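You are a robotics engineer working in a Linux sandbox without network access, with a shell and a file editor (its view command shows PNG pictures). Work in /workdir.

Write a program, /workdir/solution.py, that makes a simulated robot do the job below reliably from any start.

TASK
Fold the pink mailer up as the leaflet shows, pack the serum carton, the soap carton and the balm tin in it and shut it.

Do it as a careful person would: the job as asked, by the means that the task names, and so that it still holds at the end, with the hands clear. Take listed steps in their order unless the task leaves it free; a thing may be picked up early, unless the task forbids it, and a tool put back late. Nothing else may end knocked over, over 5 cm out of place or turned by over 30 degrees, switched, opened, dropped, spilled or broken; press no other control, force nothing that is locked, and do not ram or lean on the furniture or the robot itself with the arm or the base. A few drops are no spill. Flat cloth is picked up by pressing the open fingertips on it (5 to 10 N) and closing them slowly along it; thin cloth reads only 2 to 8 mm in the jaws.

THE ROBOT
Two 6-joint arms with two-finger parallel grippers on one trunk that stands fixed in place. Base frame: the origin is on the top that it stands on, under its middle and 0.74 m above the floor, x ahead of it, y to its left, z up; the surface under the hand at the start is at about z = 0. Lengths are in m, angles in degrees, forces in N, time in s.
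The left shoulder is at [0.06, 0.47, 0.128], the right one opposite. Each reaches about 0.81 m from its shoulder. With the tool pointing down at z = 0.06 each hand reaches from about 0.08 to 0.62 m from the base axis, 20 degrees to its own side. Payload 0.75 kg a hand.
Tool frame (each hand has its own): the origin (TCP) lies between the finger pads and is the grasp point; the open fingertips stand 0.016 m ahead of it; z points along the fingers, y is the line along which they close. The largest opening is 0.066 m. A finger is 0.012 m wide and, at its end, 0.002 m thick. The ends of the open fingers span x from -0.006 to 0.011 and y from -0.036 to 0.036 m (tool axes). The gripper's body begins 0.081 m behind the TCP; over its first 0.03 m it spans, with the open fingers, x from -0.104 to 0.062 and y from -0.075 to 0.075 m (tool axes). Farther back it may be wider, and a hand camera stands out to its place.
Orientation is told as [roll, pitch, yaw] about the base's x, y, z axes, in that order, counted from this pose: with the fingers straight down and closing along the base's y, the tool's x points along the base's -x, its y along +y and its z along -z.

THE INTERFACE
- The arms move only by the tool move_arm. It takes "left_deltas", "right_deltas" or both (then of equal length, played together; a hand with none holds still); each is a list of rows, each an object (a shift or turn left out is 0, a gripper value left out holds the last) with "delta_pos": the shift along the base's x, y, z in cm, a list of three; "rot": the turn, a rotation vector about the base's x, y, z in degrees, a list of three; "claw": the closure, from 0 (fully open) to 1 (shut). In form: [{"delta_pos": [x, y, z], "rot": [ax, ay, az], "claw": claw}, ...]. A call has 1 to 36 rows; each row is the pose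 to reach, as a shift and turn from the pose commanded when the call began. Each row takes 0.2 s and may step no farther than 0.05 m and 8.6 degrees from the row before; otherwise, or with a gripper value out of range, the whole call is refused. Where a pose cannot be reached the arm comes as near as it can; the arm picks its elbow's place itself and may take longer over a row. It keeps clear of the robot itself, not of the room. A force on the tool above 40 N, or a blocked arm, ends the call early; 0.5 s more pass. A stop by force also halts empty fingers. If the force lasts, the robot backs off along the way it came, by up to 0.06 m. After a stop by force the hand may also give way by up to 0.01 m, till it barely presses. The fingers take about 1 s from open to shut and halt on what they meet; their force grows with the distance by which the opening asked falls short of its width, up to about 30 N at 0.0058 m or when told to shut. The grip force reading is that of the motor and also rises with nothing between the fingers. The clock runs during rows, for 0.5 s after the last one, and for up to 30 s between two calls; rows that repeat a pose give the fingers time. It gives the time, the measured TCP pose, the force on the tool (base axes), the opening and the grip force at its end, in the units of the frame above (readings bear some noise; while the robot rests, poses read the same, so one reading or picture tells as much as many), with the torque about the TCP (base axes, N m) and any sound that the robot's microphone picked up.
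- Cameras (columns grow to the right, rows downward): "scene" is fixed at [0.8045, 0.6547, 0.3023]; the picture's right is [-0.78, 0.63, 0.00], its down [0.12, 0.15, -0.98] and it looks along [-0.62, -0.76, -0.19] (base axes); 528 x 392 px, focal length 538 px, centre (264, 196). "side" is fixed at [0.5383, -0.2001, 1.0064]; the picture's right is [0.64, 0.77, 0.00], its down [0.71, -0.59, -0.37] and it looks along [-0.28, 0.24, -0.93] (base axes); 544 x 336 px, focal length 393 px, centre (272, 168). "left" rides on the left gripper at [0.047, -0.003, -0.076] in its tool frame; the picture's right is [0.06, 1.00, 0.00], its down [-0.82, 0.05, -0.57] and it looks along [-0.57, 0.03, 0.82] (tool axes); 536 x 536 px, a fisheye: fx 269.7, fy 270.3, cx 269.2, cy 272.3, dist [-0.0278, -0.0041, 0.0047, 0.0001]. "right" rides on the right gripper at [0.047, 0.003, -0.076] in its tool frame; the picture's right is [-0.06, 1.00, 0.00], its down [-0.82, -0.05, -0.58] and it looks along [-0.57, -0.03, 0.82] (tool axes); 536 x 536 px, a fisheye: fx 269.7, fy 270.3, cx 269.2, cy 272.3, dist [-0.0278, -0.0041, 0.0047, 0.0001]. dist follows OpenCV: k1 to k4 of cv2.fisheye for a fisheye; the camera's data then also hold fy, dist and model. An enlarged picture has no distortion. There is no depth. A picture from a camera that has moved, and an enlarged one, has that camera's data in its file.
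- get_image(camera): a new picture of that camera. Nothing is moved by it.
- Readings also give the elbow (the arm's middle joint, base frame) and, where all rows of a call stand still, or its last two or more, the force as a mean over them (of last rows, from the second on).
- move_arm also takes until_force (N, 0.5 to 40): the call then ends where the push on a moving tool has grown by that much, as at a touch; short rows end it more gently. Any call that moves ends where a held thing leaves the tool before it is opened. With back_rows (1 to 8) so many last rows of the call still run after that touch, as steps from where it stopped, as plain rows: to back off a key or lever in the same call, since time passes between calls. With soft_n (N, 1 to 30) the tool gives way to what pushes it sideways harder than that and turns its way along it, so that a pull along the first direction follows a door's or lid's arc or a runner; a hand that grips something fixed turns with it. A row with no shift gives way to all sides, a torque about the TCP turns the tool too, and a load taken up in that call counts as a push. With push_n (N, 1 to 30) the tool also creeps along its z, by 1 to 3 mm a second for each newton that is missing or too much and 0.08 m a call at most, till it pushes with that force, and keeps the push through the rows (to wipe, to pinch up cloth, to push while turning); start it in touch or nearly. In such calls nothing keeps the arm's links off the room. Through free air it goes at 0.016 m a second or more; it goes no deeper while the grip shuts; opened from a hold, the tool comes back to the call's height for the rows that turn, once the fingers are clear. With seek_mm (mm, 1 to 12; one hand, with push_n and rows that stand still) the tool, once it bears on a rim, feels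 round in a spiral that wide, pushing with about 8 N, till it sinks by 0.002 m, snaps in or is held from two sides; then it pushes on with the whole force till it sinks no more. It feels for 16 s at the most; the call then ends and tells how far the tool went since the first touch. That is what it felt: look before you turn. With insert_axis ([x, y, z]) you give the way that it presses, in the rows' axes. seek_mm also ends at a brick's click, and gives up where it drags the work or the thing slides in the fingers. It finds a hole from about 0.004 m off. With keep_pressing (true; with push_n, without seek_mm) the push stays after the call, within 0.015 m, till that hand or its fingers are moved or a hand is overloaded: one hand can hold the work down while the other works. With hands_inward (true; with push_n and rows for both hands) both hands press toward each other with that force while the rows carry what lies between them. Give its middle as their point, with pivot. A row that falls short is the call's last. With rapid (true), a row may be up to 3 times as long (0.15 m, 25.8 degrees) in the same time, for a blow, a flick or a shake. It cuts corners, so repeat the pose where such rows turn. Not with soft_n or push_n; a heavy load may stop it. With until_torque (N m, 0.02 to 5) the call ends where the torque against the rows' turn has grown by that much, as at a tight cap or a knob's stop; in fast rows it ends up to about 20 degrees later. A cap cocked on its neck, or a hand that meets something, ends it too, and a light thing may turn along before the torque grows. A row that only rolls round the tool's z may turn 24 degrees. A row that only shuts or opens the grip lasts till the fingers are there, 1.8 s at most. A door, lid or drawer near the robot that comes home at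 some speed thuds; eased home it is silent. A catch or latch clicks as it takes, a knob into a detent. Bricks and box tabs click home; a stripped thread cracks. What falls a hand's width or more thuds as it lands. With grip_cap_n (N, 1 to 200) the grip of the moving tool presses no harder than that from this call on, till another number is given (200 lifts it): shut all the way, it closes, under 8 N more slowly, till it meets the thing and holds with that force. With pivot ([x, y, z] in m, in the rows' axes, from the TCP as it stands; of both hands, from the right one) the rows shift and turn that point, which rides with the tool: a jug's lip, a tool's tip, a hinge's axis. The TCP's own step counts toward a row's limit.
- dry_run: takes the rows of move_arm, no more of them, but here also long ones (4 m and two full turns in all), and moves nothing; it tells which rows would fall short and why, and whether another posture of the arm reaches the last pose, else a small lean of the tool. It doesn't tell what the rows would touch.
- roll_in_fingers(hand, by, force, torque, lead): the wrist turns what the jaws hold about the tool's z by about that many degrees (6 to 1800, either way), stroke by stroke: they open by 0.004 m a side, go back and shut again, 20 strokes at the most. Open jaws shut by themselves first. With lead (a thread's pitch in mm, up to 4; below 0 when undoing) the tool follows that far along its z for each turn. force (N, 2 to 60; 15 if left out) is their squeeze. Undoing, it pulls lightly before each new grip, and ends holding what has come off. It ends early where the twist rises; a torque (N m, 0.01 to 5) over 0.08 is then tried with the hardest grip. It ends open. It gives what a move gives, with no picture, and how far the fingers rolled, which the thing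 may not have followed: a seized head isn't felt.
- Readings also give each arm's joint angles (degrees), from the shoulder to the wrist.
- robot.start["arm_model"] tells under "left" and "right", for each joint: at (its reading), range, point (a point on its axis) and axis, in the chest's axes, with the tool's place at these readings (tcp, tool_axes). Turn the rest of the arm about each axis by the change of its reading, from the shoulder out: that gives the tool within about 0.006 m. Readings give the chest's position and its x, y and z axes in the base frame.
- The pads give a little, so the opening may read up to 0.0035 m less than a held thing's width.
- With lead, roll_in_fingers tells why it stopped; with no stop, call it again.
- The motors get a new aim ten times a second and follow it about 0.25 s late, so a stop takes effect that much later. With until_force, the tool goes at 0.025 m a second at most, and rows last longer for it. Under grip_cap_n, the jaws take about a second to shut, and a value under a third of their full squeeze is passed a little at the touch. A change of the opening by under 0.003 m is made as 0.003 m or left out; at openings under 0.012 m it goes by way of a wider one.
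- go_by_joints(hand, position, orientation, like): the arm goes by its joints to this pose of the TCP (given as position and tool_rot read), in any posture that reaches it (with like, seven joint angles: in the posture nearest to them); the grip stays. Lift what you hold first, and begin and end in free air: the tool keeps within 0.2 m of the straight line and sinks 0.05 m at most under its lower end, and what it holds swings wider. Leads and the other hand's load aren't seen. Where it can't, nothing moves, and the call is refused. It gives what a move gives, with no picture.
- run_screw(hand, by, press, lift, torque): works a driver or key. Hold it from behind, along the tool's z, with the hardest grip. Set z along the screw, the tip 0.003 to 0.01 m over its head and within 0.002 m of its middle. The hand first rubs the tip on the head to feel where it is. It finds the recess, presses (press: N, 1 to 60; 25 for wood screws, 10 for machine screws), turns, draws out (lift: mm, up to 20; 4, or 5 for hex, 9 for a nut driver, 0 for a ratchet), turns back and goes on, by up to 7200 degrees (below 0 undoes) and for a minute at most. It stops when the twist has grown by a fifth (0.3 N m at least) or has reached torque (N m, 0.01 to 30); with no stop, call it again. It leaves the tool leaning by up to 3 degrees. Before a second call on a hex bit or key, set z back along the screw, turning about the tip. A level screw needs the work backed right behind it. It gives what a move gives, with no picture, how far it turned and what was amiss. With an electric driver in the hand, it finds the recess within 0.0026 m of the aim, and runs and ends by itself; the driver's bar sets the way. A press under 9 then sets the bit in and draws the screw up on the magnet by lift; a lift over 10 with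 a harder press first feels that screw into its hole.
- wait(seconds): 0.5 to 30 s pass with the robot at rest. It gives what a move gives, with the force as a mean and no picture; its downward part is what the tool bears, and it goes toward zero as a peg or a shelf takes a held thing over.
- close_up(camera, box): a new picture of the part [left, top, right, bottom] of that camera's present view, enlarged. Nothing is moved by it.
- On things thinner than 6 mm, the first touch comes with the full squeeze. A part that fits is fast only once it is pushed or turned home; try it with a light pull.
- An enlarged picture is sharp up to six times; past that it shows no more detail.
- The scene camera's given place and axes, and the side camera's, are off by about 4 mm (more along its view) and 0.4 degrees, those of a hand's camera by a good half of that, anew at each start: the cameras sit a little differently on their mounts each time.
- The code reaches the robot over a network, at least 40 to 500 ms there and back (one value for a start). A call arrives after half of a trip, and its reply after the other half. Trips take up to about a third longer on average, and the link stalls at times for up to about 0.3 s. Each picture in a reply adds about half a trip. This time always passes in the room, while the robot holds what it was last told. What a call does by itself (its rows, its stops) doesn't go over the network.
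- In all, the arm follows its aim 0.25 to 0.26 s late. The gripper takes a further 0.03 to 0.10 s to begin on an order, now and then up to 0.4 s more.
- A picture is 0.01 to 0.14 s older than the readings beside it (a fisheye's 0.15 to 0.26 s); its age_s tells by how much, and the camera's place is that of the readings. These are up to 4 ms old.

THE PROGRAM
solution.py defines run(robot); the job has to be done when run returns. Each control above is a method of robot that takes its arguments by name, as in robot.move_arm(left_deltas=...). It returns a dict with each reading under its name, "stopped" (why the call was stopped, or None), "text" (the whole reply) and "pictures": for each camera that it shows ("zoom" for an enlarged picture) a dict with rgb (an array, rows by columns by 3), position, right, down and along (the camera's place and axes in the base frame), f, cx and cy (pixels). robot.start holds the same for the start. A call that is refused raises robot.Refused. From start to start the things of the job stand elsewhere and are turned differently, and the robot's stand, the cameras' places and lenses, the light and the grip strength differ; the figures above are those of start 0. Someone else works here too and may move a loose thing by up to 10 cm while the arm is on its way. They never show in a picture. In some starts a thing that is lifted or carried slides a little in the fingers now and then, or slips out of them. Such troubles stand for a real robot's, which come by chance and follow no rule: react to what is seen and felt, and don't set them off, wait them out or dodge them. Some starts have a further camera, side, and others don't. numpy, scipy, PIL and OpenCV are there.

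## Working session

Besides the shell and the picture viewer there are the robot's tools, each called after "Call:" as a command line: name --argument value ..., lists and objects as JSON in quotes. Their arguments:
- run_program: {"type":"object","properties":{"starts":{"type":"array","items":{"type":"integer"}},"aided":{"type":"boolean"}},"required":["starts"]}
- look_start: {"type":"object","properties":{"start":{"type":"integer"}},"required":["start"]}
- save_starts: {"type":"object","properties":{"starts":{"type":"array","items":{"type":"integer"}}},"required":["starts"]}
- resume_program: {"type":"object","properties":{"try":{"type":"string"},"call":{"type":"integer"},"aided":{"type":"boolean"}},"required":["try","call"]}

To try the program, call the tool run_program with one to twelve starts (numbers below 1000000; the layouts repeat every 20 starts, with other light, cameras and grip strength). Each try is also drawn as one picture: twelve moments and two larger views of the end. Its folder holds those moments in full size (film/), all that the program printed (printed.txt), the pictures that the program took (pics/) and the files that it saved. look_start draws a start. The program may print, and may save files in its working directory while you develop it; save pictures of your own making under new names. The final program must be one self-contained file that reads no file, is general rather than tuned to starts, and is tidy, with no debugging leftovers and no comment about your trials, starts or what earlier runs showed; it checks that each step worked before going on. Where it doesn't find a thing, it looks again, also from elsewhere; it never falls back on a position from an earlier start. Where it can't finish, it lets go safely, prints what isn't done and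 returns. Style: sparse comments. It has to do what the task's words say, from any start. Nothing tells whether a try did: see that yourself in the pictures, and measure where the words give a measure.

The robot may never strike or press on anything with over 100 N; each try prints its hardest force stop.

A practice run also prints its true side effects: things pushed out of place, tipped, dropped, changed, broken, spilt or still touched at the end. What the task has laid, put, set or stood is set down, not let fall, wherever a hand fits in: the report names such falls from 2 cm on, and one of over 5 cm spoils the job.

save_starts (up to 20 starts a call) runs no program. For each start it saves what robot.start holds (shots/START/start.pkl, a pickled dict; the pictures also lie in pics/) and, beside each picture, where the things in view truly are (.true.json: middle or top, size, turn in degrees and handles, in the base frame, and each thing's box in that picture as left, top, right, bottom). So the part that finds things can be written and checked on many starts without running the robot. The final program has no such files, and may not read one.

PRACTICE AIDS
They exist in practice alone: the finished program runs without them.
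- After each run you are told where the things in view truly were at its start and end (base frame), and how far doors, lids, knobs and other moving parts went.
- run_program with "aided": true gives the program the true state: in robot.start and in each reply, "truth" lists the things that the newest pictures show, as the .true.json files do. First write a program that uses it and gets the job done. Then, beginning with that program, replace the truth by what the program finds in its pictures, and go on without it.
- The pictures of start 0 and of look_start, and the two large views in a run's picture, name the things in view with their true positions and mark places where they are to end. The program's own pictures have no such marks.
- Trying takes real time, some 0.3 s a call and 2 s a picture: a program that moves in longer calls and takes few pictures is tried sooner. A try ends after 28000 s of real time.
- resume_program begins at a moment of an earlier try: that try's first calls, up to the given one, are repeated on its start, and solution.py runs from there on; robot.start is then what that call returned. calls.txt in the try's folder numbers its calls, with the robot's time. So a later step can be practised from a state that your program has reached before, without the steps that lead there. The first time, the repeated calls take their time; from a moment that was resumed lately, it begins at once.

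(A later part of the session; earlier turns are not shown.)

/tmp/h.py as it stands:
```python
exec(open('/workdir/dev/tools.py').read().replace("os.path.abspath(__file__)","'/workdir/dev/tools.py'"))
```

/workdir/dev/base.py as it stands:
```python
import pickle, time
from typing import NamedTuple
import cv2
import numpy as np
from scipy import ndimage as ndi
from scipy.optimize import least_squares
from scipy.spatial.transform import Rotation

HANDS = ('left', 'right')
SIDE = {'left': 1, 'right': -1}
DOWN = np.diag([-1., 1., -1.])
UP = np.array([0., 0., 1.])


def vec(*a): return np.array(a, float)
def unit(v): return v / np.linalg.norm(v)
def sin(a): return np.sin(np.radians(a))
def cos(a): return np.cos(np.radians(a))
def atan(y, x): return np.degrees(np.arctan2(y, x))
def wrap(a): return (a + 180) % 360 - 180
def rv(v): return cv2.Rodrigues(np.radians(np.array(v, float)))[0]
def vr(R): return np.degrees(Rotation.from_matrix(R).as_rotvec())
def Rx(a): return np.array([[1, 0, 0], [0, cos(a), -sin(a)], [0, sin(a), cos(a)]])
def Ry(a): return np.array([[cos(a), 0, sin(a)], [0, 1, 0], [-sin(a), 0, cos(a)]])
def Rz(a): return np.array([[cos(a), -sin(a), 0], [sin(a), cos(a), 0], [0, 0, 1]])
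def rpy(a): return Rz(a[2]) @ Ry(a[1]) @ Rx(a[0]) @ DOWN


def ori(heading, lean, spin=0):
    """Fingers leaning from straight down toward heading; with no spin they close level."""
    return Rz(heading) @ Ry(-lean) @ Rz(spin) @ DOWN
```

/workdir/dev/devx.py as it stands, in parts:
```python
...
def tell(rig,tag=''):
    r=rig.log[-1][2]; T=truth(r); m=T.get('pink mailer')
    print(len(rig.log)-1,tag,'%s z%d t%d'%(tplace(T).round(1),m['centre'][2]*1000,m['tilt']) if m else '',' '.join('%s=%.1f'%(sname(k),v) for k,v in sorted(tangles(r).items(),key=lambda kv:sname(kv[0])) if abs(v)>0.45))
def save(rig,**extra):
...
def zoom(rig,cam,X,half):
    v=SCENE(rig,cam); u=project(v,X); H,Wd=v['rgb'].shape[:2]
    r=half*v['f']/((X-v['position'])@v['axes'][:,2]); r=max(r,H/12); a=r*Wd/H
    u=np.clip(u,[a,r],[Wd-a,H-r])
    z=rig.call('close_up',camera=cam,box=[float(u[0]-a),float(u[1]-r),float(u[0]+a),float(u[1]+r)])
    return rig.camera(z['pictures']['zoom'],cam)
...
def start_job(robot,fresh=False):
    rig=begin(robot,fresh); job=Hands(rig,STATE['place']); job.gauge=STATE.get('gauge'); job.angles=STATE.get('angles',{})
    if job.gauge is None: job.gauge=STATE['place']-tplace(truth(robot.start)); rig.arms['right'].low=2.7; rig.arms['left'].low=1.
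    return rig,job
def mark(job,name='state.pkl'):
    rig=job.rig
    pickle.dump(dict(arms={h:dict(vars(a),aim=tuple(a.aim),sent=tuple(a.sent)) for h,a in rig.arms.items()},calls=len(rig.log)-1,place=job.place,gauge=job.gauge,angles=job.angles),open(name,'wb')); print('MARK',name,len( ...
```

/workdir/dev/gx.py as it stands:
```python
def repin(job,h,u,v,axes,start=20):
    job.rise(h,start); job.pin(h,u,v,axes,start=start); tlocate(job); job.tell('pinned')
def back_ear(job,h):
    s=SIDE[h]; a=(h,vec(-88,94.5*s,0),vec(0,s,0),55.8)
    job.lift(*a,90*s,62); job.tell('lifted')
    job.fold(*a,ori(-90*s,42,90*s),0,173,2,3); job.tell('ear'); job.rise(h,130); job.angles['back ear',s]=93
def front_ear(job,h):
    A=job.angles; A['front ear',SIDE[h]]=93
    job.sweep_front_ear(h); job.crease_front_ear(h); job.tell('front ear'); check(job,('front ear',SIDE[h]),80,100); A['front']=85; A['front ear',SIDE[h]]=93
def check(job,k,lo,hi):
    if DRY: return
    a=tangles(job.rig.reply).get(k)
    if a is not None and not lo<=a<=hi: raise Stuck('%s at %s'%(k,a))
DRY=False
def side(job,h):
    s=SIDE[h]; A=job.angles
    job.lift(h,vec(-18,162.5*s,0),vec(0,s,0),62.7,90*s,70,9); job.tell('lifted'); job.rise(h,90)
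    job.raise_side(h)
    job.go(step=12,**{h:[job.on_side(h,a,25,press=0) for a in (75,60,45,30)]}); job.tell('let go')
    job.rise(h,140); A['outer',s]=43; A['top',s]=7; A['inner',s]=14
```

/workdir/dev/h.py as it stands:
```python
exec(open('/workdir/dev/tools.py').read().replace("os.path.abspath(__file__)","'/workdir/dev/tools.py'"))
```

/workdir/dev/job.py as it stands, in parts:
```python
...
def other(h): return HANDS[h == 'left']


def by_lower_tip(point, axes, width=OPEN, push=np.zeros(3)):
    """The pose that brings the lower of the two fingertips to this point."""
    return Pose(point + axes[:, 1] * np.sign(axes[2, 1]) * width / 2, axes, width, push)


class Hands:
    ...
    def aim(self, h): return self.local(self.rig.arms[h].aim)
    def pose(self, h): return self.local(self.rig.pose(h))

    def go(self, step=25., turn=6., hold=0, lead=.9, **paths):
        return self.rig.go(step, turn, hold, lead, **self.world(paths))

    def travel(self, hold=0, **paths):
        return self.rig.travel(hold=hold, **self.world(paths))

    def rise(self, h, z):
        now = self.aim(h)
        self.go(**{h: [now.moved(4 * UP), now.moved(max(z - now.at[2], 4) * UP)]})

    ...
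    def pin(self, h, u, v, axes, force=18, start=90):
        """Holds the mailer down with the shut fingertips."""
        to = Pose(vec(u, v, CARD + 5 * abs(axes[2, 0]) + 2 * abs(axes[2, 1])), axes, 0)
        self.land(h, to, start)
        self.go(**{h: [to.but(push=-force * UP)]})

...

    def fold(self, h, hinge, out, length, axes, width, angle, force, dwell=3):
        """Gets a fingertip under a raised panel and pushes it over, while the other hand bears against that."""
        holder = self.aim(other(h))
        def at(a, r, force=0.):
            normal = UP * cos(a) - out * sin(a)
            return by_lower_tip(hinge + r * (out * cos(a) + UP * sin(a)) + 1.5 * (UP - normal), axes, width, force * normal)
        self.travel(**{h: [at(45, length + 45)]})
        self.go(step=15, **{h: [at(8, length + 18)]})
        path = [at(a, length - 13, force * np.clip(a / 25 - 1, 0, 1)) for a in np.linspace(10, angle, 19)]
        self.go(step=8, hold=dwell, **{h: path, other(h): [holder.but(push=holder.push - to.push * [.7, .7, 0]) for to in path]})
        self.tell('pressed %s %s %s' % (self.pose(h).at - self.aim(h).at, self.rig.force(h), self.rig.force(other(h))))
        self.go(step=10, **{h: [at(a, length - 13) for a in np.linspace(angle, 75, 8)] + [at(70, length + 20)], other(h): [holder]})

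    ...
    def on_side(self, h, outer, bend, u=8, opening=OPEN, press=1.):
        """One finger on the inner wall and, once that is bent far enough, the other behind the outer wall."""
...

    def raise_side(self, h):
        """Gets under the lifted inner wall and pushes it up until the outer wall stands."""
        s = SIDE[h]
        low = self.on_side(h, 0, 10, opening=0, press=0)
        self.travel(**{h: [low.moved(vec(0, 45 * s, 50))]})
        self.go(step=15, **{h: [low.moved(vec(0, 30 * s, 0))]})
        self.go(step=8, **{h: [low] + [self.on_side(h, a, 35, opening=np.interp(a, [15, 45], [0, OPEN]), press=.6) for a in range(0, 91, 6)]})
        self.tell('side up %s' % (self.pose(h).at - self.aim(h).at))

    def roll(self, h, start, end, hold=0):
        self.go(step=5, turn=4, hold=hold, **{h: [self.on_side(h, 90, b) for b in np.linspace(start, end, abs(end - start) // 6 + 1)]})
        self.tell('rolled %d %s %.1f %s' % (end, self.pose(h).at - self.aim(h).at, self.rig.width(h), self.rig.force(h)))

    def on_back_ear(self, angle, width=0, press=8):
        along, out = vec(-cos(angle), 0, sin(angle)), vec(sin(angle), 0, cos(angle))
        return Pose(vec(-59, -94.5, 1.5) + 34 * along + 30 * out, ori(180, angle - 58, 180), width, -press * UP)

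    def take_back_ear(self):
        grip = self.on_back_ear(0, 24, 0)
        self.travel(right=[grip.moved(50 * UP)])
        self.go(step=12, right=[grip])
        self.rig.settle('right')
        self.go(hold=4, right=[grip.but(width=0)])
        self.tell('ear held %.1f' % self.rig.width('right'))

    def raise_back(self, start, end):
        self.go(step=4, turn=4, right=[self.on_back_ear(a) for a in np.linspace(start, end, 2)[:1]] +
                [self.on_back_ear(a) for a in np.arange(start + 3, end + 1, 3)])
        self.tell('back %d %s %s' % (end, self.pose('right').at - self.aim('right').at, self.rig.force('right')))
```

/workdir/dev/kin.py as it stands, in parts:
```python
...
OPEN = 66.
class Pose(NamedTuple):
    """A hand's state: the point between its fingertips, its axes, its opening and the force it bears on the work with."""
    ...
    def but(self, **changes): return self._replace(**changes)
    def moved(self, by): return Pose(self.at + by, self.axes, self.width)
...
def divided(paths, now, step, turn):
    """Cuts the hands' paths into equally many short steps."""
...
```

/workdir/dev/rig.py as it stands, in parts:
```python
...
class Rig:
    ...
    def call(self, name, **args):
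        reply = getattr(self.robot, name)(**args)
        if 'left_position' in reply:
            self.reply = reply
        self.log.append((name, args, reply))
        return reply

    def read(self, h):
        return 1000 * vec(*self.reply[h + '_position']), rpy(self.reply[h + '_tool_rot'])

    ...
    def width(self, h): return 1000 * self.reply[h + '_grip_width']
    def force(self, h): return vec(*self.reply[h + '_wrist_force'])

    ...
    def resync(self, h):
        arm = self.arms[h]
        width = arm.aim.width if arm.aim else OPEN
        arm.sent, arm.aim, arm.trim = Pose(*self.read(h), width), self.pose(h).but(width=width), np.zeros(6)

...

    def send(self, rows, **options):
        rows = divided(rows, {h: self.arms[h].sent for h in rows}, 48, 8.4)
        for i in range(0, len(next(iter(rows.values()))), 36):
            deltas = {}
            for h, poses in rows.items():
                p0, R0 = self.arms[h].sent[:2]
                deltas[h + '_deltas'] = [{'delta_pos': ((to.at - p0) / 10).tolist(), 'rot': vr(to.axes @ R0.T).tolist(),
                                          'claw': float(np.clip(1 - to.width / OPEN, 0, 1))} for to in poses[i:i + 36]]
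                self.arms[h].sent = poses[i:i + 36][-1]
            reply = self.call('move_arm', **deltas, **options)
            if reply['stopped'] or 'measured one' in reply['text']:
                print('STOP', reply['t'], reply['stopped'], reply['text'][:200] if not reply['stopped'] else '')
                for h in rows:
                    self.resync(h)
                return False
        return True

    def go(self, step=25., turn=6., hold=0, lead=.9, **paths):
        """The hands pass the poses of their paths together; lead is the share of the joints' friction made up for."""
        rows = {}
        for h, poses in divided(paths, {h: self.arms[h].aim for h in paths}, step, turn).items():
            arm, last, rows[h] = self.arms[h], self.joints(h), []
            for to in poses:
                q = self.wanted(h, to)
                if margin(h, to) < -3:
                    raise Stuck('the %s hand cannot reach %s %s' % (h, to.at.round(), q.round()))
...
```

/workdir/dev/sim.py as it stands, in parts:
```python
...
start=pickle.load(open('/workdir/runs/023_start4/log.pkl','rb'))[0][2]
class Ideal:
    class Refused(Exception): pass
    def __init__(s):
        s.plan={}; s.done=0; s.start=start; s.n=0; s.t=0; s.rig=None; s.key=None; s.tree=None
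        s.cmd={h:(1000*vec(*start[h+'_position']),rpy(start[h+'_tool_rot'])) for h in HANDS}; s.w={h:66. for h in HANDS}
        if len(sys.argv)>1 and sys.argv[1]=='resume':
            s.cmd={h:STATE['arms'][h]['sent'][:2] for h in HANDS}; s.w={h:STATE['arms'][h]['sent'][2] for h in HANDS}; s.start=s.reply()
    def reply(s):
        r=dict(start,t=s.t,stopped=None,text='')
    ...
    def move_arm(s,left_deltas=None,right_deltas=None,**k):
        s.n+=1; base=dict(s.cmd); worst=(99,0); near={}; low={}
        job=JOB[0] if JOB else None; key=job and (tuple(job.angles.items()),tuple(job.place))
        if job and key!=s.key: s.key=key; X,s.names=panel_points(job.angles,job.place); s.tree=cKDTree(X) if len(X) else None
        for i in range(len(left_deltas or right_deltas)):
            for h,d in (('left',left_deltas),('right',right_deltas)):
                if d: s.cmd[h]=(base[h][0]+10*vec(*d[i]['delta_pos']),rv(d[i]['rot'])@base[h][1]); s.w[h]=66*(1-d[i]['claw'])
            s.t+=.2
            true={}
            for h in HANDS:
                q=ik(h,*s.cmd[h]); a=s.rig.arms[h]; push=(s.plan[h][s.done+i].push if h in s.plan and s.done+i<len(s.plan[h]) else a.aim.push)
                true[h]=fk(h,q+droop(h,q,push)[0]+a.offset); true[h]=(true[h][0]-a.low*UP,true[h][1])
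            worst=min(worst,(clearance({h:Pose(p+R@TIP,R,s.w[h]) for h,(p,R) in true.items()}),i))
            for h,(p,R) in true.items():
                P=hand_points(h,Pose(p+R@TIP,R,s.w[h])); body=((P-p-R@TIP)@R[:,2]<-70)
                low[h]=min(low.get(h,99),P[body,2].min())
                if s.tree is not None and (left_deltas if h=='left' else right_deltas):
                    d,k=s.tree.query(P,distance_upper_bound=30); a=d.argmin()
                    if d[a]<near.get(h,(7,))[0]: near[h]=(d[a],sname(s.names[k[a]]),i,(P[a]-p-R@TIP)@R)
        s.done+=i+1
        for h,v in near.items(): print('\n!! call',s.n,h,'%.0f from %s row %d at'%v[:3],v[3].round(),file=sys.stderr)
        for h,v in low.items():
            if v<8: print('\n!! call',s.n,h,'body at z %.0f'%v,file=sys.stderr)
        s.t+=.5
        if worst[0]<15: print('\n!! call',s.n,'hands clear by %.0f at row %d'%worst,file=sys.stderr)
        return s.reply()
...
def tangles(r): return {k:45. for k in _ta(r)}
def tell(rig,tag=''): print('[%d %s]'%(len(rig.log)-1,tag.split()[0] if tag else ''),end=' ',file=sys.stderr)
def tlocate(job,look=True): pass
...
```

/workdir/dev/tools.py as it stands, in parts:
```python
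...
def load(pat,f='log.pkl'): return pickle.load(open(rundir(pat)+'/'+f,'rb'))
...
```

```bash
cd /workdir; python3 - <<'E'
s=open('dev/sim.py').read()
s=s.replace("                low[h]=min(","""                m=(P[:,1]>138)&(P[:,0]>160)&(P[:,0]<385)
                if m.any() and ITEMS: items[h]=min(items.get(h,99),P[m,2].min())
                low[h]=min(""").replace("near={}; low={}","near={}; low={}; items={}")
s=s.replace("        s.t+=.5\n","        for h,v in items.items():\n            if v<48: print('\\n!! call',s.n,h,'over the items at z %.0f'%v,file=sys.stderr)\n        s.t+=.5\n").replace("class Ideal:","ITEMS=True\nclass Ideal:")
open('dev/sim.py','w').write(s)
s=open('dev/job.py').read()
i=s.index("    def raise_side"); j=s.index("    def roll")
s=s[:i]+'''    def raise_side(self, h):
        """Gets a finger under the lifted inner wall and pushes it up until the outer wall stands."""
        s = SIDE[h]
        def way(a): return vec(0, s * cos(a), sin(a))
        def at(outer, bend, r=48, force=0.):
            tip = vec(-5, 98 * s, 1.5) + 61.5 * way(outer) + (r + 6) * way(outer + bend) + 1.5 * way(outer + bend - 90)
            return by_lower_tip(tip, ori(-90 * s, 35, 90 * s), 40, force * way(outer + bend + 90))
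        self.travel(**{h: [at(0, 6, 75).moved(60 * UP)]})
        self.go(step=15, **{h: [at(0, 6, 75)]})
        self.go(step=8, **{h: [at(0, 10)] + [at(a, 35, force=2.5) for a in range(0, 91, 6)]})
        self.tell('side up %s' % (self.pose(h).at - self.aim(h).at))
        self.go(step=12, **{h: [at(a, 25) for a in (75, 60, 45, 30)] + [at(25, 25, 80)]})

'''+s[j:]
s=s.replace("ori(180, angle - 58, 180)","ori(180, angle - 60 + min(angle / 2, 10), 180)")
s+='''
    def roll_side(self, h):
        path = [self.on_side(h, a, 30, press=.6) for a in range(25, 91, 5)]
        self.travel(**{h: [path[0].moved(vec(0, 25 * SIDE[h], 60))]})
        self.go(step=15, **{h: [path[0].moved(vec(0, 25 * SIDE[h], 0))]})
        self.go(step=8, **{h: path})
        self.tell('side up %s' % (self.pose(h).at - self.aim(h).at))
        self.roll(h, 35, 90); self.roll(h, 90, 135); self.roll(h, 135, 165); self.roll(h, 165, 180)
        self.go(hold=5, **{h: [self.aim(h).but(width=0)]})
        self.tell('squeezed %.1f %s' % (self.rig.width(h), [r['text'][-200:] for _, _, r in self.rig.log[-4:] if 'click' in r['text']]))
'''
open('dev/job.py','w').write(s)
s=open('dev/gx.py').read()
s=s.replace("    job.go(step=12,**{h:[job.on_side(h,a,25,press=0) for a in (75,60,45,30)]}); job.tell('let go')\n","    job.tell('let go'); check(job,('outer',s),35,60)\n")
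s=s.replace("ori(-90*s,42,90*s),0,173,2,3)","ori(-90*s,35,90*s),30,173,2,3)")
open('dev/gx.py','w').write(s)
E
cat > dev/g4.py <<'E'
def run(robot):
    rig,job=start_job(robot); A=job.angles
    try:
        side(job,'left'); mark(job,'s4.pkl')
        job.rise('right',140); tlocate(job)
        del A['back ear',-1]
        job.take_back_ear(); job.raise_back(0,57); job.raise_back(57,90); A['back']=86; A['back ear',-1]=93
        job.tell('held'); tlocate(job); mark(job,'s5.pkl')
        for k in ('outer','top','inner'): del A[k,1]
        job.roll_side('left'); zoom(rig,'scene',vec(272,-60,50),120)
    finally: mark(job); pickle.dump(rig.log,open('log.pkl','wb'))
E
./mk g4.py '038*' s3.pkl; python3 dev/sim.py resume 2>&1 | grep .
```

```text
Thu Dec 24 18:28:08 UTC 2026
!! call 2 left over the items at z 34
!! call 3 left over the items at z 26
!! call 4 left over the items at z 26
[6 top] [7 lifted] 
!! call 10 left over the items at z 8
!! call 11 left over the items at z 19
[12 side] [13 let] [18 ear] [19 back] 
!! call 20 right 1 from in- row 10 at [ -8. -75. -96.]
[20 back] [20 held] 
!! call 22 left over the items at z 12
!! call 23 left over the items at z 19
[23 side] 
!! call 24 left 6 from frea+ row 9 at [-5. 31.  0.]
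[24 rolled] 
!! call 25 left 7 from frea+ row 0 at [-5. 28.  0.]
[25 rolled] [26 rolled] 
!! call 27 left 1 from frea+ row 2 at [ -4.  -6. -12.]
[27 rolled] 
!! call 28 left 1 from frea+ row 0 at [-23.  -4. -40.]
[28 squeezed] 
dry ok 29 calls 69 s
```

```bash
cd /workdir; python3 - <<'E'
s=open('dev/job.py').read()
s=s.replace("tip = vec(-5, 98 * s, 1.5) + 61.5 * way(outer) + (r + 6)","tip = vec(10, 98 * s, 1.5) + 61.5 * way(outer) + (r + 6)").replace("at(0, 6, 75)","at(0, 8, 68)")
s=s.replace("for a in range(25, 91, 5)]","for a in range(35, 91, 5)]").replace("vec(0, 25 * SIDE[h], 60)","vec(0, 14 * SIDE[h], 50)").replace("vec(0, 25 * SIDE[h], 0)","vec(0, 14 * SIDE[h], 0)")
open('dev/job.py','w').write(s)
E
./mk g4.py '038*' s3.pkl; python3 dev/sim.py resume 2>&1 | grep . | grep -v frea
```

```text
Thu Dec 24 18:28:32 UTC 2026
!! call 2 left over the items at z 34
!! call 3 left over the items at z 26
!! call 4 left over the items at z 26
[6 top] [7 lifted] 
!! call 10 left over the items at z 12
!! call 11 left over the items at z 25
!! call 11 hands clear by 13 at row 35
[11 side] [12 let] [17 ear] [18 back] 
!! call 19 right 1 from in- row 10 at [ -8. -75. -96.]
[19 back] [19 held] 
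!! call 21 left over the items at z 32
!! call 22 left over the items at z 40
[22 side] 
[23 rolled] 
[24 rolled] [25 rolled] 
[26 rolled] 
[27 squeezed] 
dry ok 28 calls 67 s
```

Call:
resume_program --try "038_start4" --call 143 --aided true

```text
start 4: the program ran to its end; ended at 354 s after 33 calls; force stops 0; side effects: mailer left back ear is still touched; mailer right side is still touched; mailer right inner is still touched; picture: runs/040_start4/film.png
truly, at the start (base frame, m): pink mailer middle [0.277, -0.128, 0.002], turned 93.0 degrees; serum carton middle [0.198, 0.23, 0.024], turned 88.0 degrees; pink mailer inside top [0.273, -0.128, 0.003], turned 93.0 degrees; soap carton middle [0.268, 0.228, 0.02], turned 81.0 degrees; balm tin middle [0.341, 0.213, 0.02], turned 85.0 degrees; pink mailer right outer wall middle [0.27, 0.001, 0.002], turned to -0.0 degrees (shut 90.0, open 0.0); pink mailer right front ear middle [0.358, -0.001, 0.002], turned to -0.0 degrees (shut 90.0, open 0.0); pink mailer front wall middle [0.366, -0.122, 0.002], turned to 0.0 degrees (shut 90.0, open 0.0); pink mailer right wall top middle [0.268, 0.035, 0.002], turned to 0.0 degrees (shut 90.0, open 0.0); pink mailer right back ear middle [0.182, -0.012, 0.002], turned to 0.0 degrees (shut 90.0, open 0.0); pink mailer back wall middle [0.188, -0.133, 0.002], turned to -0.0 degrees (shut 90.0, open 0.0); pink mailer right inner wall middle [0.266, 0.068, 0.002], turned to 0.0 degrees (shut 90.0, open 0.0); order board middle [0.27, 0.224, 0.005], turned 85.0 degrees; pink mailer left outer wall middle [0.285, -0.256, 0.002], turned to -0.0 degrees (shut 90.0, open 0.0); pink mailer right lid wing middle [0.093, -0.029, 0.002], turned to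 0.0 degrees (shut 90.0, open 0.0); pink mailer left front ear middle [0.373, -0.243, 0.002], turned to -0.0 degrees (shut 90.0, open 0.0)
truly, at the end (base frame, m): pink mailer middle [0.278, -0.12, 0.003], turned 93.0 degrees; serum carton middle [0.198, 0.23, 0.024], turned 88.0 degrees; pink mailer inside top [0.274, -0.121, 0.005], turned 93.0 degrees; soap carton middle [0.268, 0.228, 0.02], turned 81.0 degrees; balm tin middle [0.341, 0.213, 0.02], turned 85.0 degrees; pink mailer right inner wall middle [0.272, -0.029, 0.038], turned to 112.6 degrees (shut 90.0, open 0.0); pink mailer right outer wall middle [0.272, -0.023, 0.036], turned to 90.0 degrees (shut 90.0, open 0.0); pink mailer left back ear middle [0.248, -0.217, 0.033], turned to 91.0 degrees (shut 90.0, open 0.0); pink mailer right wall top middle [0.272, -0.027, 0.067], turned to 67.4 degrees (shut 90.0, open 0.0); pink mailer right front ear middle [0.309, -0.024, 0.037], turned to 89.6 degrees (shut 90.0, open 0.0); pink mailer left outer wall middle [0.285, -0.242, 0.021], turned to 40.7 degrees (shut 90.0, open 0.0); pink mailer right back ear middle [0.237, -0.028, 0.036], turned to 89.6 degrees (shut 90.0, open 0.0); pink mailer left wall top middle [0.286, -0.268, 0.043], turned to 6.6 degrees (shut 90.0, open 0.0); pink mailer left front ear middle [0.32, -0.212, 0.034], turned to 93.9 degrees (shut 90.0, open 0.0); pink mailer left inner wall middle [0.287, -0.285, 0.072], turned to 13.8 degrees (shut 90.0, open 0.0); pink mailer left lid wing middle [0.216, -0.236, 0.12], turned to 0.2 degrees (shut 90.0, open 0.0)
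truly, parts that move: pink mailer right outer wall turns from 90 (shut) to 0 (open) degrees: -0 at the start, -0 to 90.5 on the way, 90 at the end; pink mailer right front ear turns from 90 (shut) to 0 (open) degrees: -0 at the start, -0 to 95.1 on the way, 89.6 at the end; pink mailer front wall turns from 90 (shut) to 0 (open) degrees: 0 at the start, 0 to 79.9 on the way, 79.9 at the end; pink mailer right wall top turns from 90 (shut) to 0 (open) degrees: 0 at the start, 0 to 73.6 on the way, 67.4 at the end; pink mailer right back ear turns from 90 (shut) to 0 (open) degrees: 0 at the start, 0 to 92.7 on the way, 89.6 at the end; pink mailer back wall turns from 90 (shut) to 0 (open) degrees: -0 at the start, -0.1 to 84.9 on the way, 84.9 at the end; pink mailer right inner wall turns from 90 (shut) to 0 (open) degrees: 0 at the start, -0.1 to 112.6 on the way, 112.6 at the end; pink mailer left outer wall turns from 90 (shut) to 0 (open) degrees: -0 at the start, -0 to 42.3 on the way, 40.7 at the end
land left 0.9 [-0.6  1.  11.7]; 8 top [-1.1  5.5  1.2] [ 273.2 -118.     3.8] z2 t0 baea+=92.6 baea-=92.2 frea+=93.7 frea-=94.0 front=79.9 in+=22.0 ou+=6.8 ou-=42.2 to+=31.6 to-=6.7
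9 lifted [ 273.2 -118.     3.8] z2 t0 baea+=92.6 baea-=92.2 frea+=93.7 frea-=94.0 front=79.9 in+=14.5 ou+=18.2 ou-=42.2 to+=23.3 to-=6.7
13 side up [-1.5  0.1 -0.9] [ 273.2 -118.     3.8] z2 t0 baea-=92.2 frea+=93.7 frea-=94.0 front=79.9 in+=13.8 in-=13.9 ou+=90.1 ou-=42.2 to+=22.4 to-=6.7
14 let go [ 273.2 -118.     3.8] z2 t0 baea-=92.2 frea+=93.7 frea-=94.0 front=79.9 in+=7.8 in-=13.9 ou+=42.5 ou-=42.2 to+=12.5 to-=6.7
MARK s4.pkl 15
20 ear held 1.8 [ 272.7 -118.     3.8] z2 t0 baea-=90.1 frea-=94.0 in+=7.8 in-=13.9 ou+=42.0 ou-=42.1 to+=12.5 to-=6.7
21 back 57 [-3.4 -1.1  0.5] [-3.6 -3.2 13.4] [ 274.7 -119.1    4.9] z2 t0 back=51.1 baea-=90.3 frea-=94.0 front=79.9 in+=7.7 in-=13.8 ou-=40.7 to+=12.4 to-=6.7
22 back 90 [-1.7 -0.3  3.8] [-1.5 -2.8 16.5] [ 275.  -118.8    4.6] z2 t0 back=84.5 baea-=89.8 frea-=94.0 front=79.9 in+=7.7 in-=13.8 ou-=40.7 to+=12.4 to-=6.7
22 held [ 275.  -118.8    4.6] z2 t0 back=84.5 baea-=89.8 frea-=94.0 front=79.9 in+=7.7 in-=13.8 ou-=40.7 to+=12.4 to-=6.7
MARK s5.pkl 23
26 side up [-1.6 -0.6 -1.1] [ 275.  -118.     4.6] z2 t0 baea+=92.6 baea-=89.8 frea+=93.6 frea-=93.9 in+=11.4 in-=13.8 ou+=90.5 ou-=40.7 to+=18.9 to-=6.7 wi+=1.1
27 rolled 90 [-0.8  2.3 -5.6] 54.9 [0.  1.5 1.9] [ 275.  -118.     4.6] z2 t0 baea+=92.6 baea-=89.8 frea+=95.1 frea-=93.9 in+=21.5 in-=13.8 ou+=89.6 ou-=40.7 to+=73.6 to-=6.6
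28 rolled 135 [ 0.2  0.9 -1.4] 34.7 [-1.6  4.7  2.1] [ 275.3 -118.     4.3] z2 t0 baea+=92.7 baea-=89.8 frea+=94.3 frea-=93.9 in+=66.4 in-=13.8 ou+=90.5 ou-=40.7 to+=71.9 to-=6.6
STOP 348.7 stopped in row 6 (left hand): the held thing left the tool; the commanded pose is now the measured one 
29 rolled 165 [0. 0. 0.] 18.7 [-0.6  0.3 -0.2] [ 276.  -119.     4.1] z2 t0 baea+=92.1 baea-=90.3 frea+=91.4 frea-=93.9 in+=96.1 in-=13.8 ou+=90.1 ou-=40.7 to+=69.6 to-=6.6
STOP 351.3 stopped in row 4 (left hand): the held thing left the tool; the commanded pose is now the measured one 
30 rolled 180 [0. 0. 0.] 8.3 [ 0.  -0.3 -0.5] [ 277.  -121.     3.4] z2 t0 baea+=89.6 baea-=90.9 frea+=89.6 frea-=93.9 in+=110.9 in-=13.8 ou+=90.0 ou-=40.7 to+=69.2 to-=6.6
31 squeezed 8.3 [] [ 278.  -120.7    3.4] z3 t1 baea+=89.6 baea-=91.1 frea+=89.6 frea-=93.9 in+=112.5 in-=13.8 ou+=90.0 ou-=40.7 to+=67.5 to-=6.6
MARK state.pkl 33
```

```bash
cd /workdir; python3 - <<'E'
exec(open('/workdir/dev/h.py').read())
log=load('040*')
for i in range(27,32): print(i,[l for l in log[i][2]['text'].split('\n') if not l.startswith(('left_','right_','chest'))])
E
./z 040 scale=1.5
```

```text
27 ['t: 342.7', "left joints allow a turn about the tool's z of: [220.0, -130.0]"]
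28 ['t: 346.3', "left joints allow a turn about the tool's z of: [240.0, -100.0]"]
29 ['t: 348.7', "left joints allow a turn about the tool's z of: [240.0, -100.0]", 'stopped in row 6 (left hand): the held thing left the tool; the commanded pose is now the measured one']
30 ['t: 351.3', "left joints allow a turn about the tool's z of: [240.0, -100.0]", 'stopped in row 4 (left hand): the held thing left the tool; the commanded pose is now the measured one']
31 ['t: 353.1', "left joints allow a turn about the tool's z of: [240.0, -100.0]"]
```

View /workdir/v/a.png

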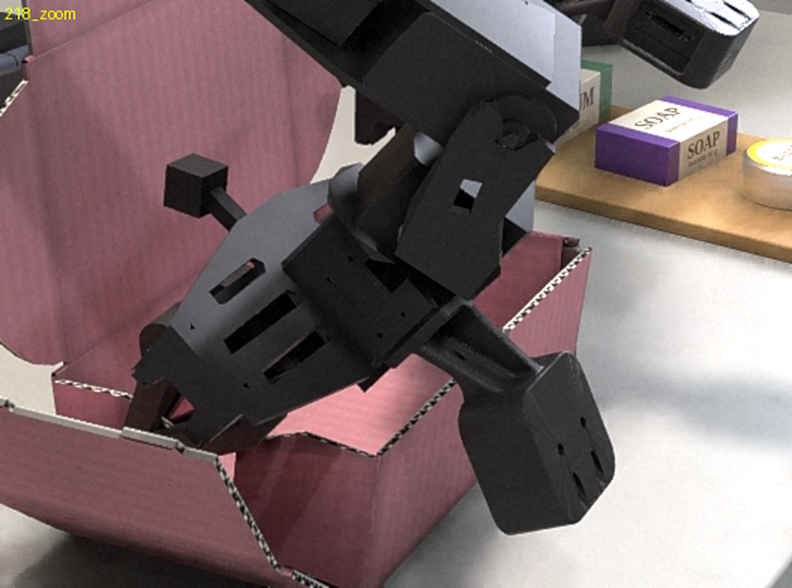

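```bash
cd /workdir; python3 - <<'E'
s=open('dev/devx.py').read()
s=s.replace("if abs(v)>0.45))","if abs(v)>1.5 and abs(v-_last.get(k,0))>.25),*[l for _,_,x in rig.log[_last.get('n',1):] for l in x.get('text','').split('\\n') if 'sound' in l or 'click' in l or 'heard' in l]); _last.update(tangles(r)); _last['n']=len(rig.log)")
s=s.replace("def tell(rig","_last={}\ndef tell(rig")
open('dev/devx.py','w').write(s)
E
cat > dev/g5.py <<'E'
def run(robot):
    rig,job=start_job(robot); A=job.angles
    try:
        a=job.on_side('left',90,180,press=0).but(width=0)
        job.go(hold=3,left=[a]); job.tell('at %s'%(job.pose('left').at-a.at))
        for f in (8,16):
            job.go(hold=3,left=[a.but(push=-f*UP)]); job.tell('press %d %s %s'%(f,job.pose('left').at-a.at,rig.force('left')))
        job.go(left=[a.but(push=-5*UP)])
        r=job.aim('right')
        job.go(hold=3,right=[r.but(width=24,push=0*UP)]); job.tell('released')
        job.go(right=[r.but(width=24).moved(-70*r.axes[:,2])]); job.tell('out')
        ax=ori(150,35,90)
        job.travel(right=[Pose(vec(90,-40,110),ax,0)]); job.go(right=[Pose(vec(82,-40,52),ax,0)])
        for u in (70,66,62,58):
            job.go(step=4,right=[Pose(vec(u,-40,52),ax,0,vec(-1,0,0))]); job.tell('push %d %s'%(u,job.pose('right').at))
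        mark(job,'s1.pkl')
        for f in (8,16):
            job.go(hold=3,left=[a.but(push=-f*UP)]); job.tell('press %d %s %s'%(f,job.pose('left').at-a.at,rig.force('left')))
        job.go(hold=3,left=[a.but(width=16)]); job.tell('opened')
        job.go(hold=3,left=[a.but(width=30)]); job.tell('opened')
        zoom(rig,'scene',vec(272,-60,50),100)
    finally: mark(job); pickle.dump(rig.log,open('log.pkl','wb'))
E
./mk g5.py '040*'; python3 dev/sim.py resume 2>&1 | grep . | grep -v frea
```

```text
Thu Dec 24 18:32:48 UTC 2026
[1 at] 
[2 press] 
[3 press] 
!! call 4 left 1 from baea+ row 0 at [ 15.  -3. -32.]
!! call 5 right 1 from in- row 0 at [-25. -67. -88.]
[5 released] 
!! call 6 right 4 from in- row 0 at [-17. -75. -88.]
[6 out] 
!! call 9 right 2 from front row 2 at [-7. -4. -4.]
[9 push] 
!! call 10 right 1 from front row 0 at [-3. -1. -8.]
[10 push] 
!! call 11 right 0 from front row 0 at [ 5.  2. -0.]
[11 push] 
!! call 12 right 1 from front row 0 at [ 8.  1. -8.]
[12 push] 
!! call 13 left 2 from baea+ row 0 at [ 15.  -3. -32.]
[13 press] 
[14 press] 
[15 opened] [16 opened] 
dry ok 17 calls 20 s
```

Call:
resume_program --try "040_start4" --call 176 --aided true

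```text
start 4: the program ran to its end; ended at 377 s after 18 calls; force stops 0; side effects: mailer front is still touched; mailer right side is still touched; mailer right inner is still touched; picture: runs/041_start4/film.png
truly, at the start (base frame, m): pink mailer middle [0.277, -0.128, 0.002], turned 93.0 degrees; serum carton middle [0.198, 0.23, 0.024], turned 88.0 degrees; pink mailer inside top [0.273, -0.128, 0.003], turned 93.0 degrees; soap carton middle [0.268, 0.228, 0.02], turned 81.0 degrees; balm tin middle [0.341, 0.213, 0.02], turned 85.0 degrees; pink mailer right outer wall middle [0.27, 0.001, 0.002], turned to -0.0 degrees (shut 90.0, open 0.0); pink mailer right front ear middle [0.358, -0.001, 0.002], turned to -0.0 degrees (shut 90.0, open 0.0); pink mailer front wall middle [0.366, -0.122, 0.002], turned to 0.0 degrees (shut 90.0, open 0.0); pink mailer right wall top middle [0.268, 0.035, 0.002], turned to 0.0 degrees (shut 90.0, open 0.0); pink mailer right back ear middle [0.182, -0.012, 0.002], turned to 0.0 degrees (shut 90.0, open 0.0); pink mailer back wall middle [0.188, -0.133, 0.002], turned to -0.0 degrees (shut 90.0, open 0.0); pink mailer right inner wall middle [0.266, 0.068, 0.002], turned to 0.0 degrees (shut 90.0, open 0.0); order board middle [0.27, 0.224, 0.005], turned 85.0 degrees; pink mailer left outer wall middle [0.285, -0.256, 0.002], turned to -0.0 degrees (shut 90.0, open 0.0); pink mailer right lid wing middle [0.093, -0.029, 0.002], turned to 0.0 degrees (shut 90.0, open 0.0); pink mailer left front ear middle [0.373, -0.243, 0.002], turned to -0.0 degrees (shut 90.0, open 0.0)
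truly, at the end (base frame, m): pink mailer middle [0.273, -0.114, 0.015], turned 91.0 degrees; serum carton middle [0.198, 0.23, 0.024], turned 88.0 degrees; pink mailer inside top [0.269, -0.114, 0.016], turned 91.0 degrees; soap carton middle [0.268, 0.228, 0.02], turned 81.0 degrees; balm tin middle [0.341, 0.213, 0.02], turned 85.0 degrees; pink mailer right inner wall middle [0.266, -0.032, 0.054], turned to 101.6 degrees (shut 90.0, open 0.0); pink mailer right outer wall middle [0.267, -0.016, 0.048], turned to 89.0 degrees (shut 90.0, open 0.0); pink mailer right front ear middle [0.301, -0.019, 0.054], turned to 89.5 degrees (shut 90.0, open 0.0); pink mailer right wall top middle [0.262, -0.02, 0.08], turned to 58.2 degrees (shut 90.0, open 0.0); pink mailer front wall middle [0.329, -0.114, 0.055], turned to 86.2 degrees (shut 90.0, open 0.0); pink mailer right back ear middle [0.23, -0.02, 0.044], turned to 89.3 degrees (shut 90.0, open 0.0); pink mailer left front ear middle [0.304, -0.208, 0.048], turned to 93.6 degrees (shut 90.0, open 0.0); pink mailer left outer wall middle [0.272, -0.236, 0.03], turned to 40.1 degrees (shut 90.0, open 0.0); pink mailer back wall middle [0.205, -0.115, 0.034], turned to 80.8 degrees (shut 90.0, open 0.0); pink mailer left back ear middle [0.232, -0.21, 0.038], turned to 89.8 degrees (shut 90.0, open 0.0); pink mailer left wall top middle [0.268, -0.262, 0.051], turned to 6.6 degrees (shut 90.0, open 0.0)
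truly, parts that move: pink mailer right outer wall turns from 90 (shut) to 0 (open) degrees: -0 at the start, -0 to 90.5 on the way, 89 at the end; pink mailer right front ear turns from 90 (shut) to 0 (open) degrees: -0 at the start, -0 to 95.1 on the way, 89.5 at the end; pink mailer front wall turns from 90 (shut) to 0 (open) degrees: 0 at the start, 0 to 89.9 on the way, 86.2 at the end; pink mailer right wall top turns from 90 (shut) to 0 (open) degrees: 0 at the start, 0 to 73.6 on the way, 58.2 at the end; pink mailer right back ear turns from 90 (shut) to 0 (open) degrees: 0 at the start, 0 to 92.7 on the way, 89.3 at the end; pink mailer back wall turns from 90 (shut) to 0 (open) degrees: -0 at the start, -0.1 to 84.9 on the way, 80.8 at the end; pink mailer right inner wall turns from 90 (shut) to 0 (open) degrees: 0 at the start, -0.1 to 112.5 on the way, 101.6 at the end; pink mailer left outer wall turns from 90 (shut) to 0 (open) degrees: -0 at the start, -0 to 42.3 on the way, 40.1 at the end
1 at [ 2.4 -2.  10.9] [ 276.7 -120.     4.3] z2 t0 baea+=89.6 baea-=90.1 frea+=89.6 frea-=93.9 in+=111.8 in-=13.8 ou+=90.0 ou-=40.7 to+=68.1 to-=6.6
2 press 8 [ 1.4 -1.8  9.8] [0.3 2.7 8.7] [ 276.3 -120.     4.3] z2 t0 baea-=89.8 to+=68.4
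3 press 16 [ 1.3 -1.9  9.8] [ 0.4  1.7 19.8] [ 276.3 -120.     4.3] z2 t0 
5 released [ 276.3 -120.     4.3] z2 t0 
6 out [ 276.3 -120.     4.3] z2 t0 
9 push 70 [ 69.8 -39.7  59.8] [ 275. -121.    4.] z2 t0 back=82.7 front=83.7 in+=111.1 to+=68.9
10 push 66 [ 66.  -41.1  56. ] [ 272.8 -121.2    3.2] z2 t0 front=84.3 in+=111.5 to+=68.5
11 push 62 [ 63.1 -42.3  53.4] [ 271.2 -121.6    2.6] z2 t0 front=85.1
12 push 58 [ 58.  -40.6  59.8] [ 270.  -122.2    2.3] z3 t1 front=89.5 in+=110.8 to+=69.2
MARK s1.pkl 12
13 press 8 [-1.8 -3.2  9.6] [-0.1 -0.1 14.7] [ 270.  -122.4    2.3] z3 t1 
14 press 16 [-1.9 -3.3  9.5] [ 0.6 -1.6 23.7] [ 270.  -122.4    2.3] z3 t1 
15 opened [ 272.  -118.6    1.7] z9 t5 back=82.1 front=89.1 in+=112.3 ou-=40.2 to+=62.6
16 opened [ 273.6 -113.6    0.8] z15 t10 back=80.9 baea+=89.3 front=86.2 in+=101.6 ou+=89.0 to+=58.2
MARK state.pkl 18
```

```bash
cd /workdir; python3 - <<'E'
s=open('dev/rig.py').read()
i=s.index("    def send("); j=s.index("    def go(")
s=s[:i]+'''    def send(self, rows, **options):
        """Plays the commanded poses; goes on where card merely slipped from between the fingers."""
        while rows:
            rows = divided(rows, {h: self.arms[h].sent for h in rows}, 48, 8.4)
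            deltas, done = {}, min(36, *map(len, rows.values()))
            for h, poses in rows.items():
                p0, R0 = self.arms[h].sent[:2]
                deltas[h + '_deltas'] = [{'delta_pos': ((to.at - p0) / 10).tolist(), 'rot': vr(to.axes @ R0.T).tolist(),
                                          'claw': float(np.clip(1 - to.width / OPEN, 0, 1))} for to in poses[:done]]
                self.arms[h].sent = poses[done - 1]
            reply = self.call('move_arm', **deltas, **options)
            if reply['stopped'] or 'measured one' in reply['text']:
                print('STOP', reply['t'], reply['stopped'] or reply['text'][-200:])
                slipped = re.search(r'row (\\d+) .*left the tool', reply['stopped'] or '')
                for h in rows:
                    self.arms[h].sent = Pose(*self.read(h), rows[h][done - 1].width)
                if not slipped:
                    for h in rows:
                        self.resync(h)
                    return False
                done = min(max(int(slipped[1]), 1), done - 1) or 1
            rows = {h: poses[done:] for h, poses in rows.items() if poses[done:]}
        return True

'''+s[j:]
open('dev/rig.py','w').write(s)
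s=open('dev/base.py').read().replace("import pickle, time","import pickle, re, time")
open('dev/base.py','w').write(s)
s=open('dev/job.py').read()
s=s.replace("""        self.tell('pressed %s %s %s' % (self.pose(h).at - self.aim(h).at, self.rig.force(h), self.rig.force(other(h))))
""","""        if wait:
            self.rig.call('wait', seconds=wait)
        self.tell('pressed %s %s %s' % (self.pose(h).at - self.aim(h).at, self.rig.force(h), self.rig.force(other(h))))
""").replace("angle, force, dwell=3):","angle, force, dwell=3, wait=0):")
s=s.replace("self.tell('squeezed %.1f %s' % (self.rig.width(h), [r['text'][-200:] for _, _, r in self.rig.log[-4:] if 'click' in r['text']]))","self.tell('squeezed %.1f' % self.rig.width(h))")
open('dev/job.py','w').write(s)
E
cat > dev/g6.py <<'E'
def run(robot):
    rig,job=start_job(robot); A=job.angles
    try:
        job.fold('right',vec(59,-22,0),vec(1,0,0),61.3,ori(150,45,90),0,170,10,wait=18); job.tell('front'); job.rise('right',130); mark(job,'s1.pkl')
        A['front']=86; A['front ear',-1]=A['front ear',1]=-40
        grip=ori(-65,35,90)
        repin(job,'left',-88,45,grip); job.travel(right=[Pose(vec(0,-180,110),ori(90,8,-90))])
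        back_ear(job,'right')
        repin(job,'left',-18,45,grip)
        front_ear(job,'right'); side(job,'right'); mark(job,'s2.pkl')
        job.rise('left',130); job.travel(left=[job.aim('left').moved(vec(60,150,0))])
        job.pin('right',-88,-38,ori(90,8,180),start=140); tlocate(job)
        back_ear(job,'left')
        repin(job,'right',-18,-25,ori(90,3,-145)); front_ear(job,'left'); side(job,'left'); mark(job,'s3.pkl')
        job.rise('right',140); tlocate(job)
        del A['back ear',-1]
        job.take_back_ear(); job.raise_back(0,93); A['back']=86; A['back ear',-1]=93
        tlocate(job); mark(job,'s4.pkl')
        for k in ('outer','top','inner'): del A[k,1]
        job.roll_side('left'); mark(job,'s5.pkl')
    finally: mark(job); pickle.dump(rig.log,open('log.pkl','wb'))
E
./mk g6.py '034*' s0.pkl; python3 dev/sim.py resume 2>&1 | grep . | grep -v "from fr"
```

```text
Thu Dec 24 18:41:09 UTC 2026
[4 pressed] [5 front] [11 pinned] [18 top] [19 lifted] [22 pressed] [23 ear] [29 pinned] 
[31 swept] 
[33 between] 
[35 pinched] 
[38 front] [44 top] [45 lifted] [49 side] [50 let] [63 top] [64 lifted] 
!! call 66 left over the items at z 43
[67 pressed] [68 ear] 
!! call 71 right 3 from in- row 0 at [-125.    8.  -97.]
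[74 pinned] 
[76 swept] 
[78 between] 
!! call 80 hands clear by 14 at row 2
[80 pinched] 
[83 front] 
!! call 85 left over the items at z 41
!! call 86 left over the items at z 33
!! call 87 left over the items at z 33
[89 top] [90 lifted] 
!! call 93 left over the items at z 16
!! call 94 left over the items at z 27
[94 side] [95 let] [100 ear] 
!! call 101 right 2 from in- row 35 at [-25. -75. -96.]
[102 back] 
!! call 104 left over the items at z 33
!! call 105 left over the items at z 41
[105 side] 
[106 rolled] 
[107 rolled] 
[108 rolled] 
[109 rolled] 
[110 squeezed] 
dry ok 110 calls 267 s
```

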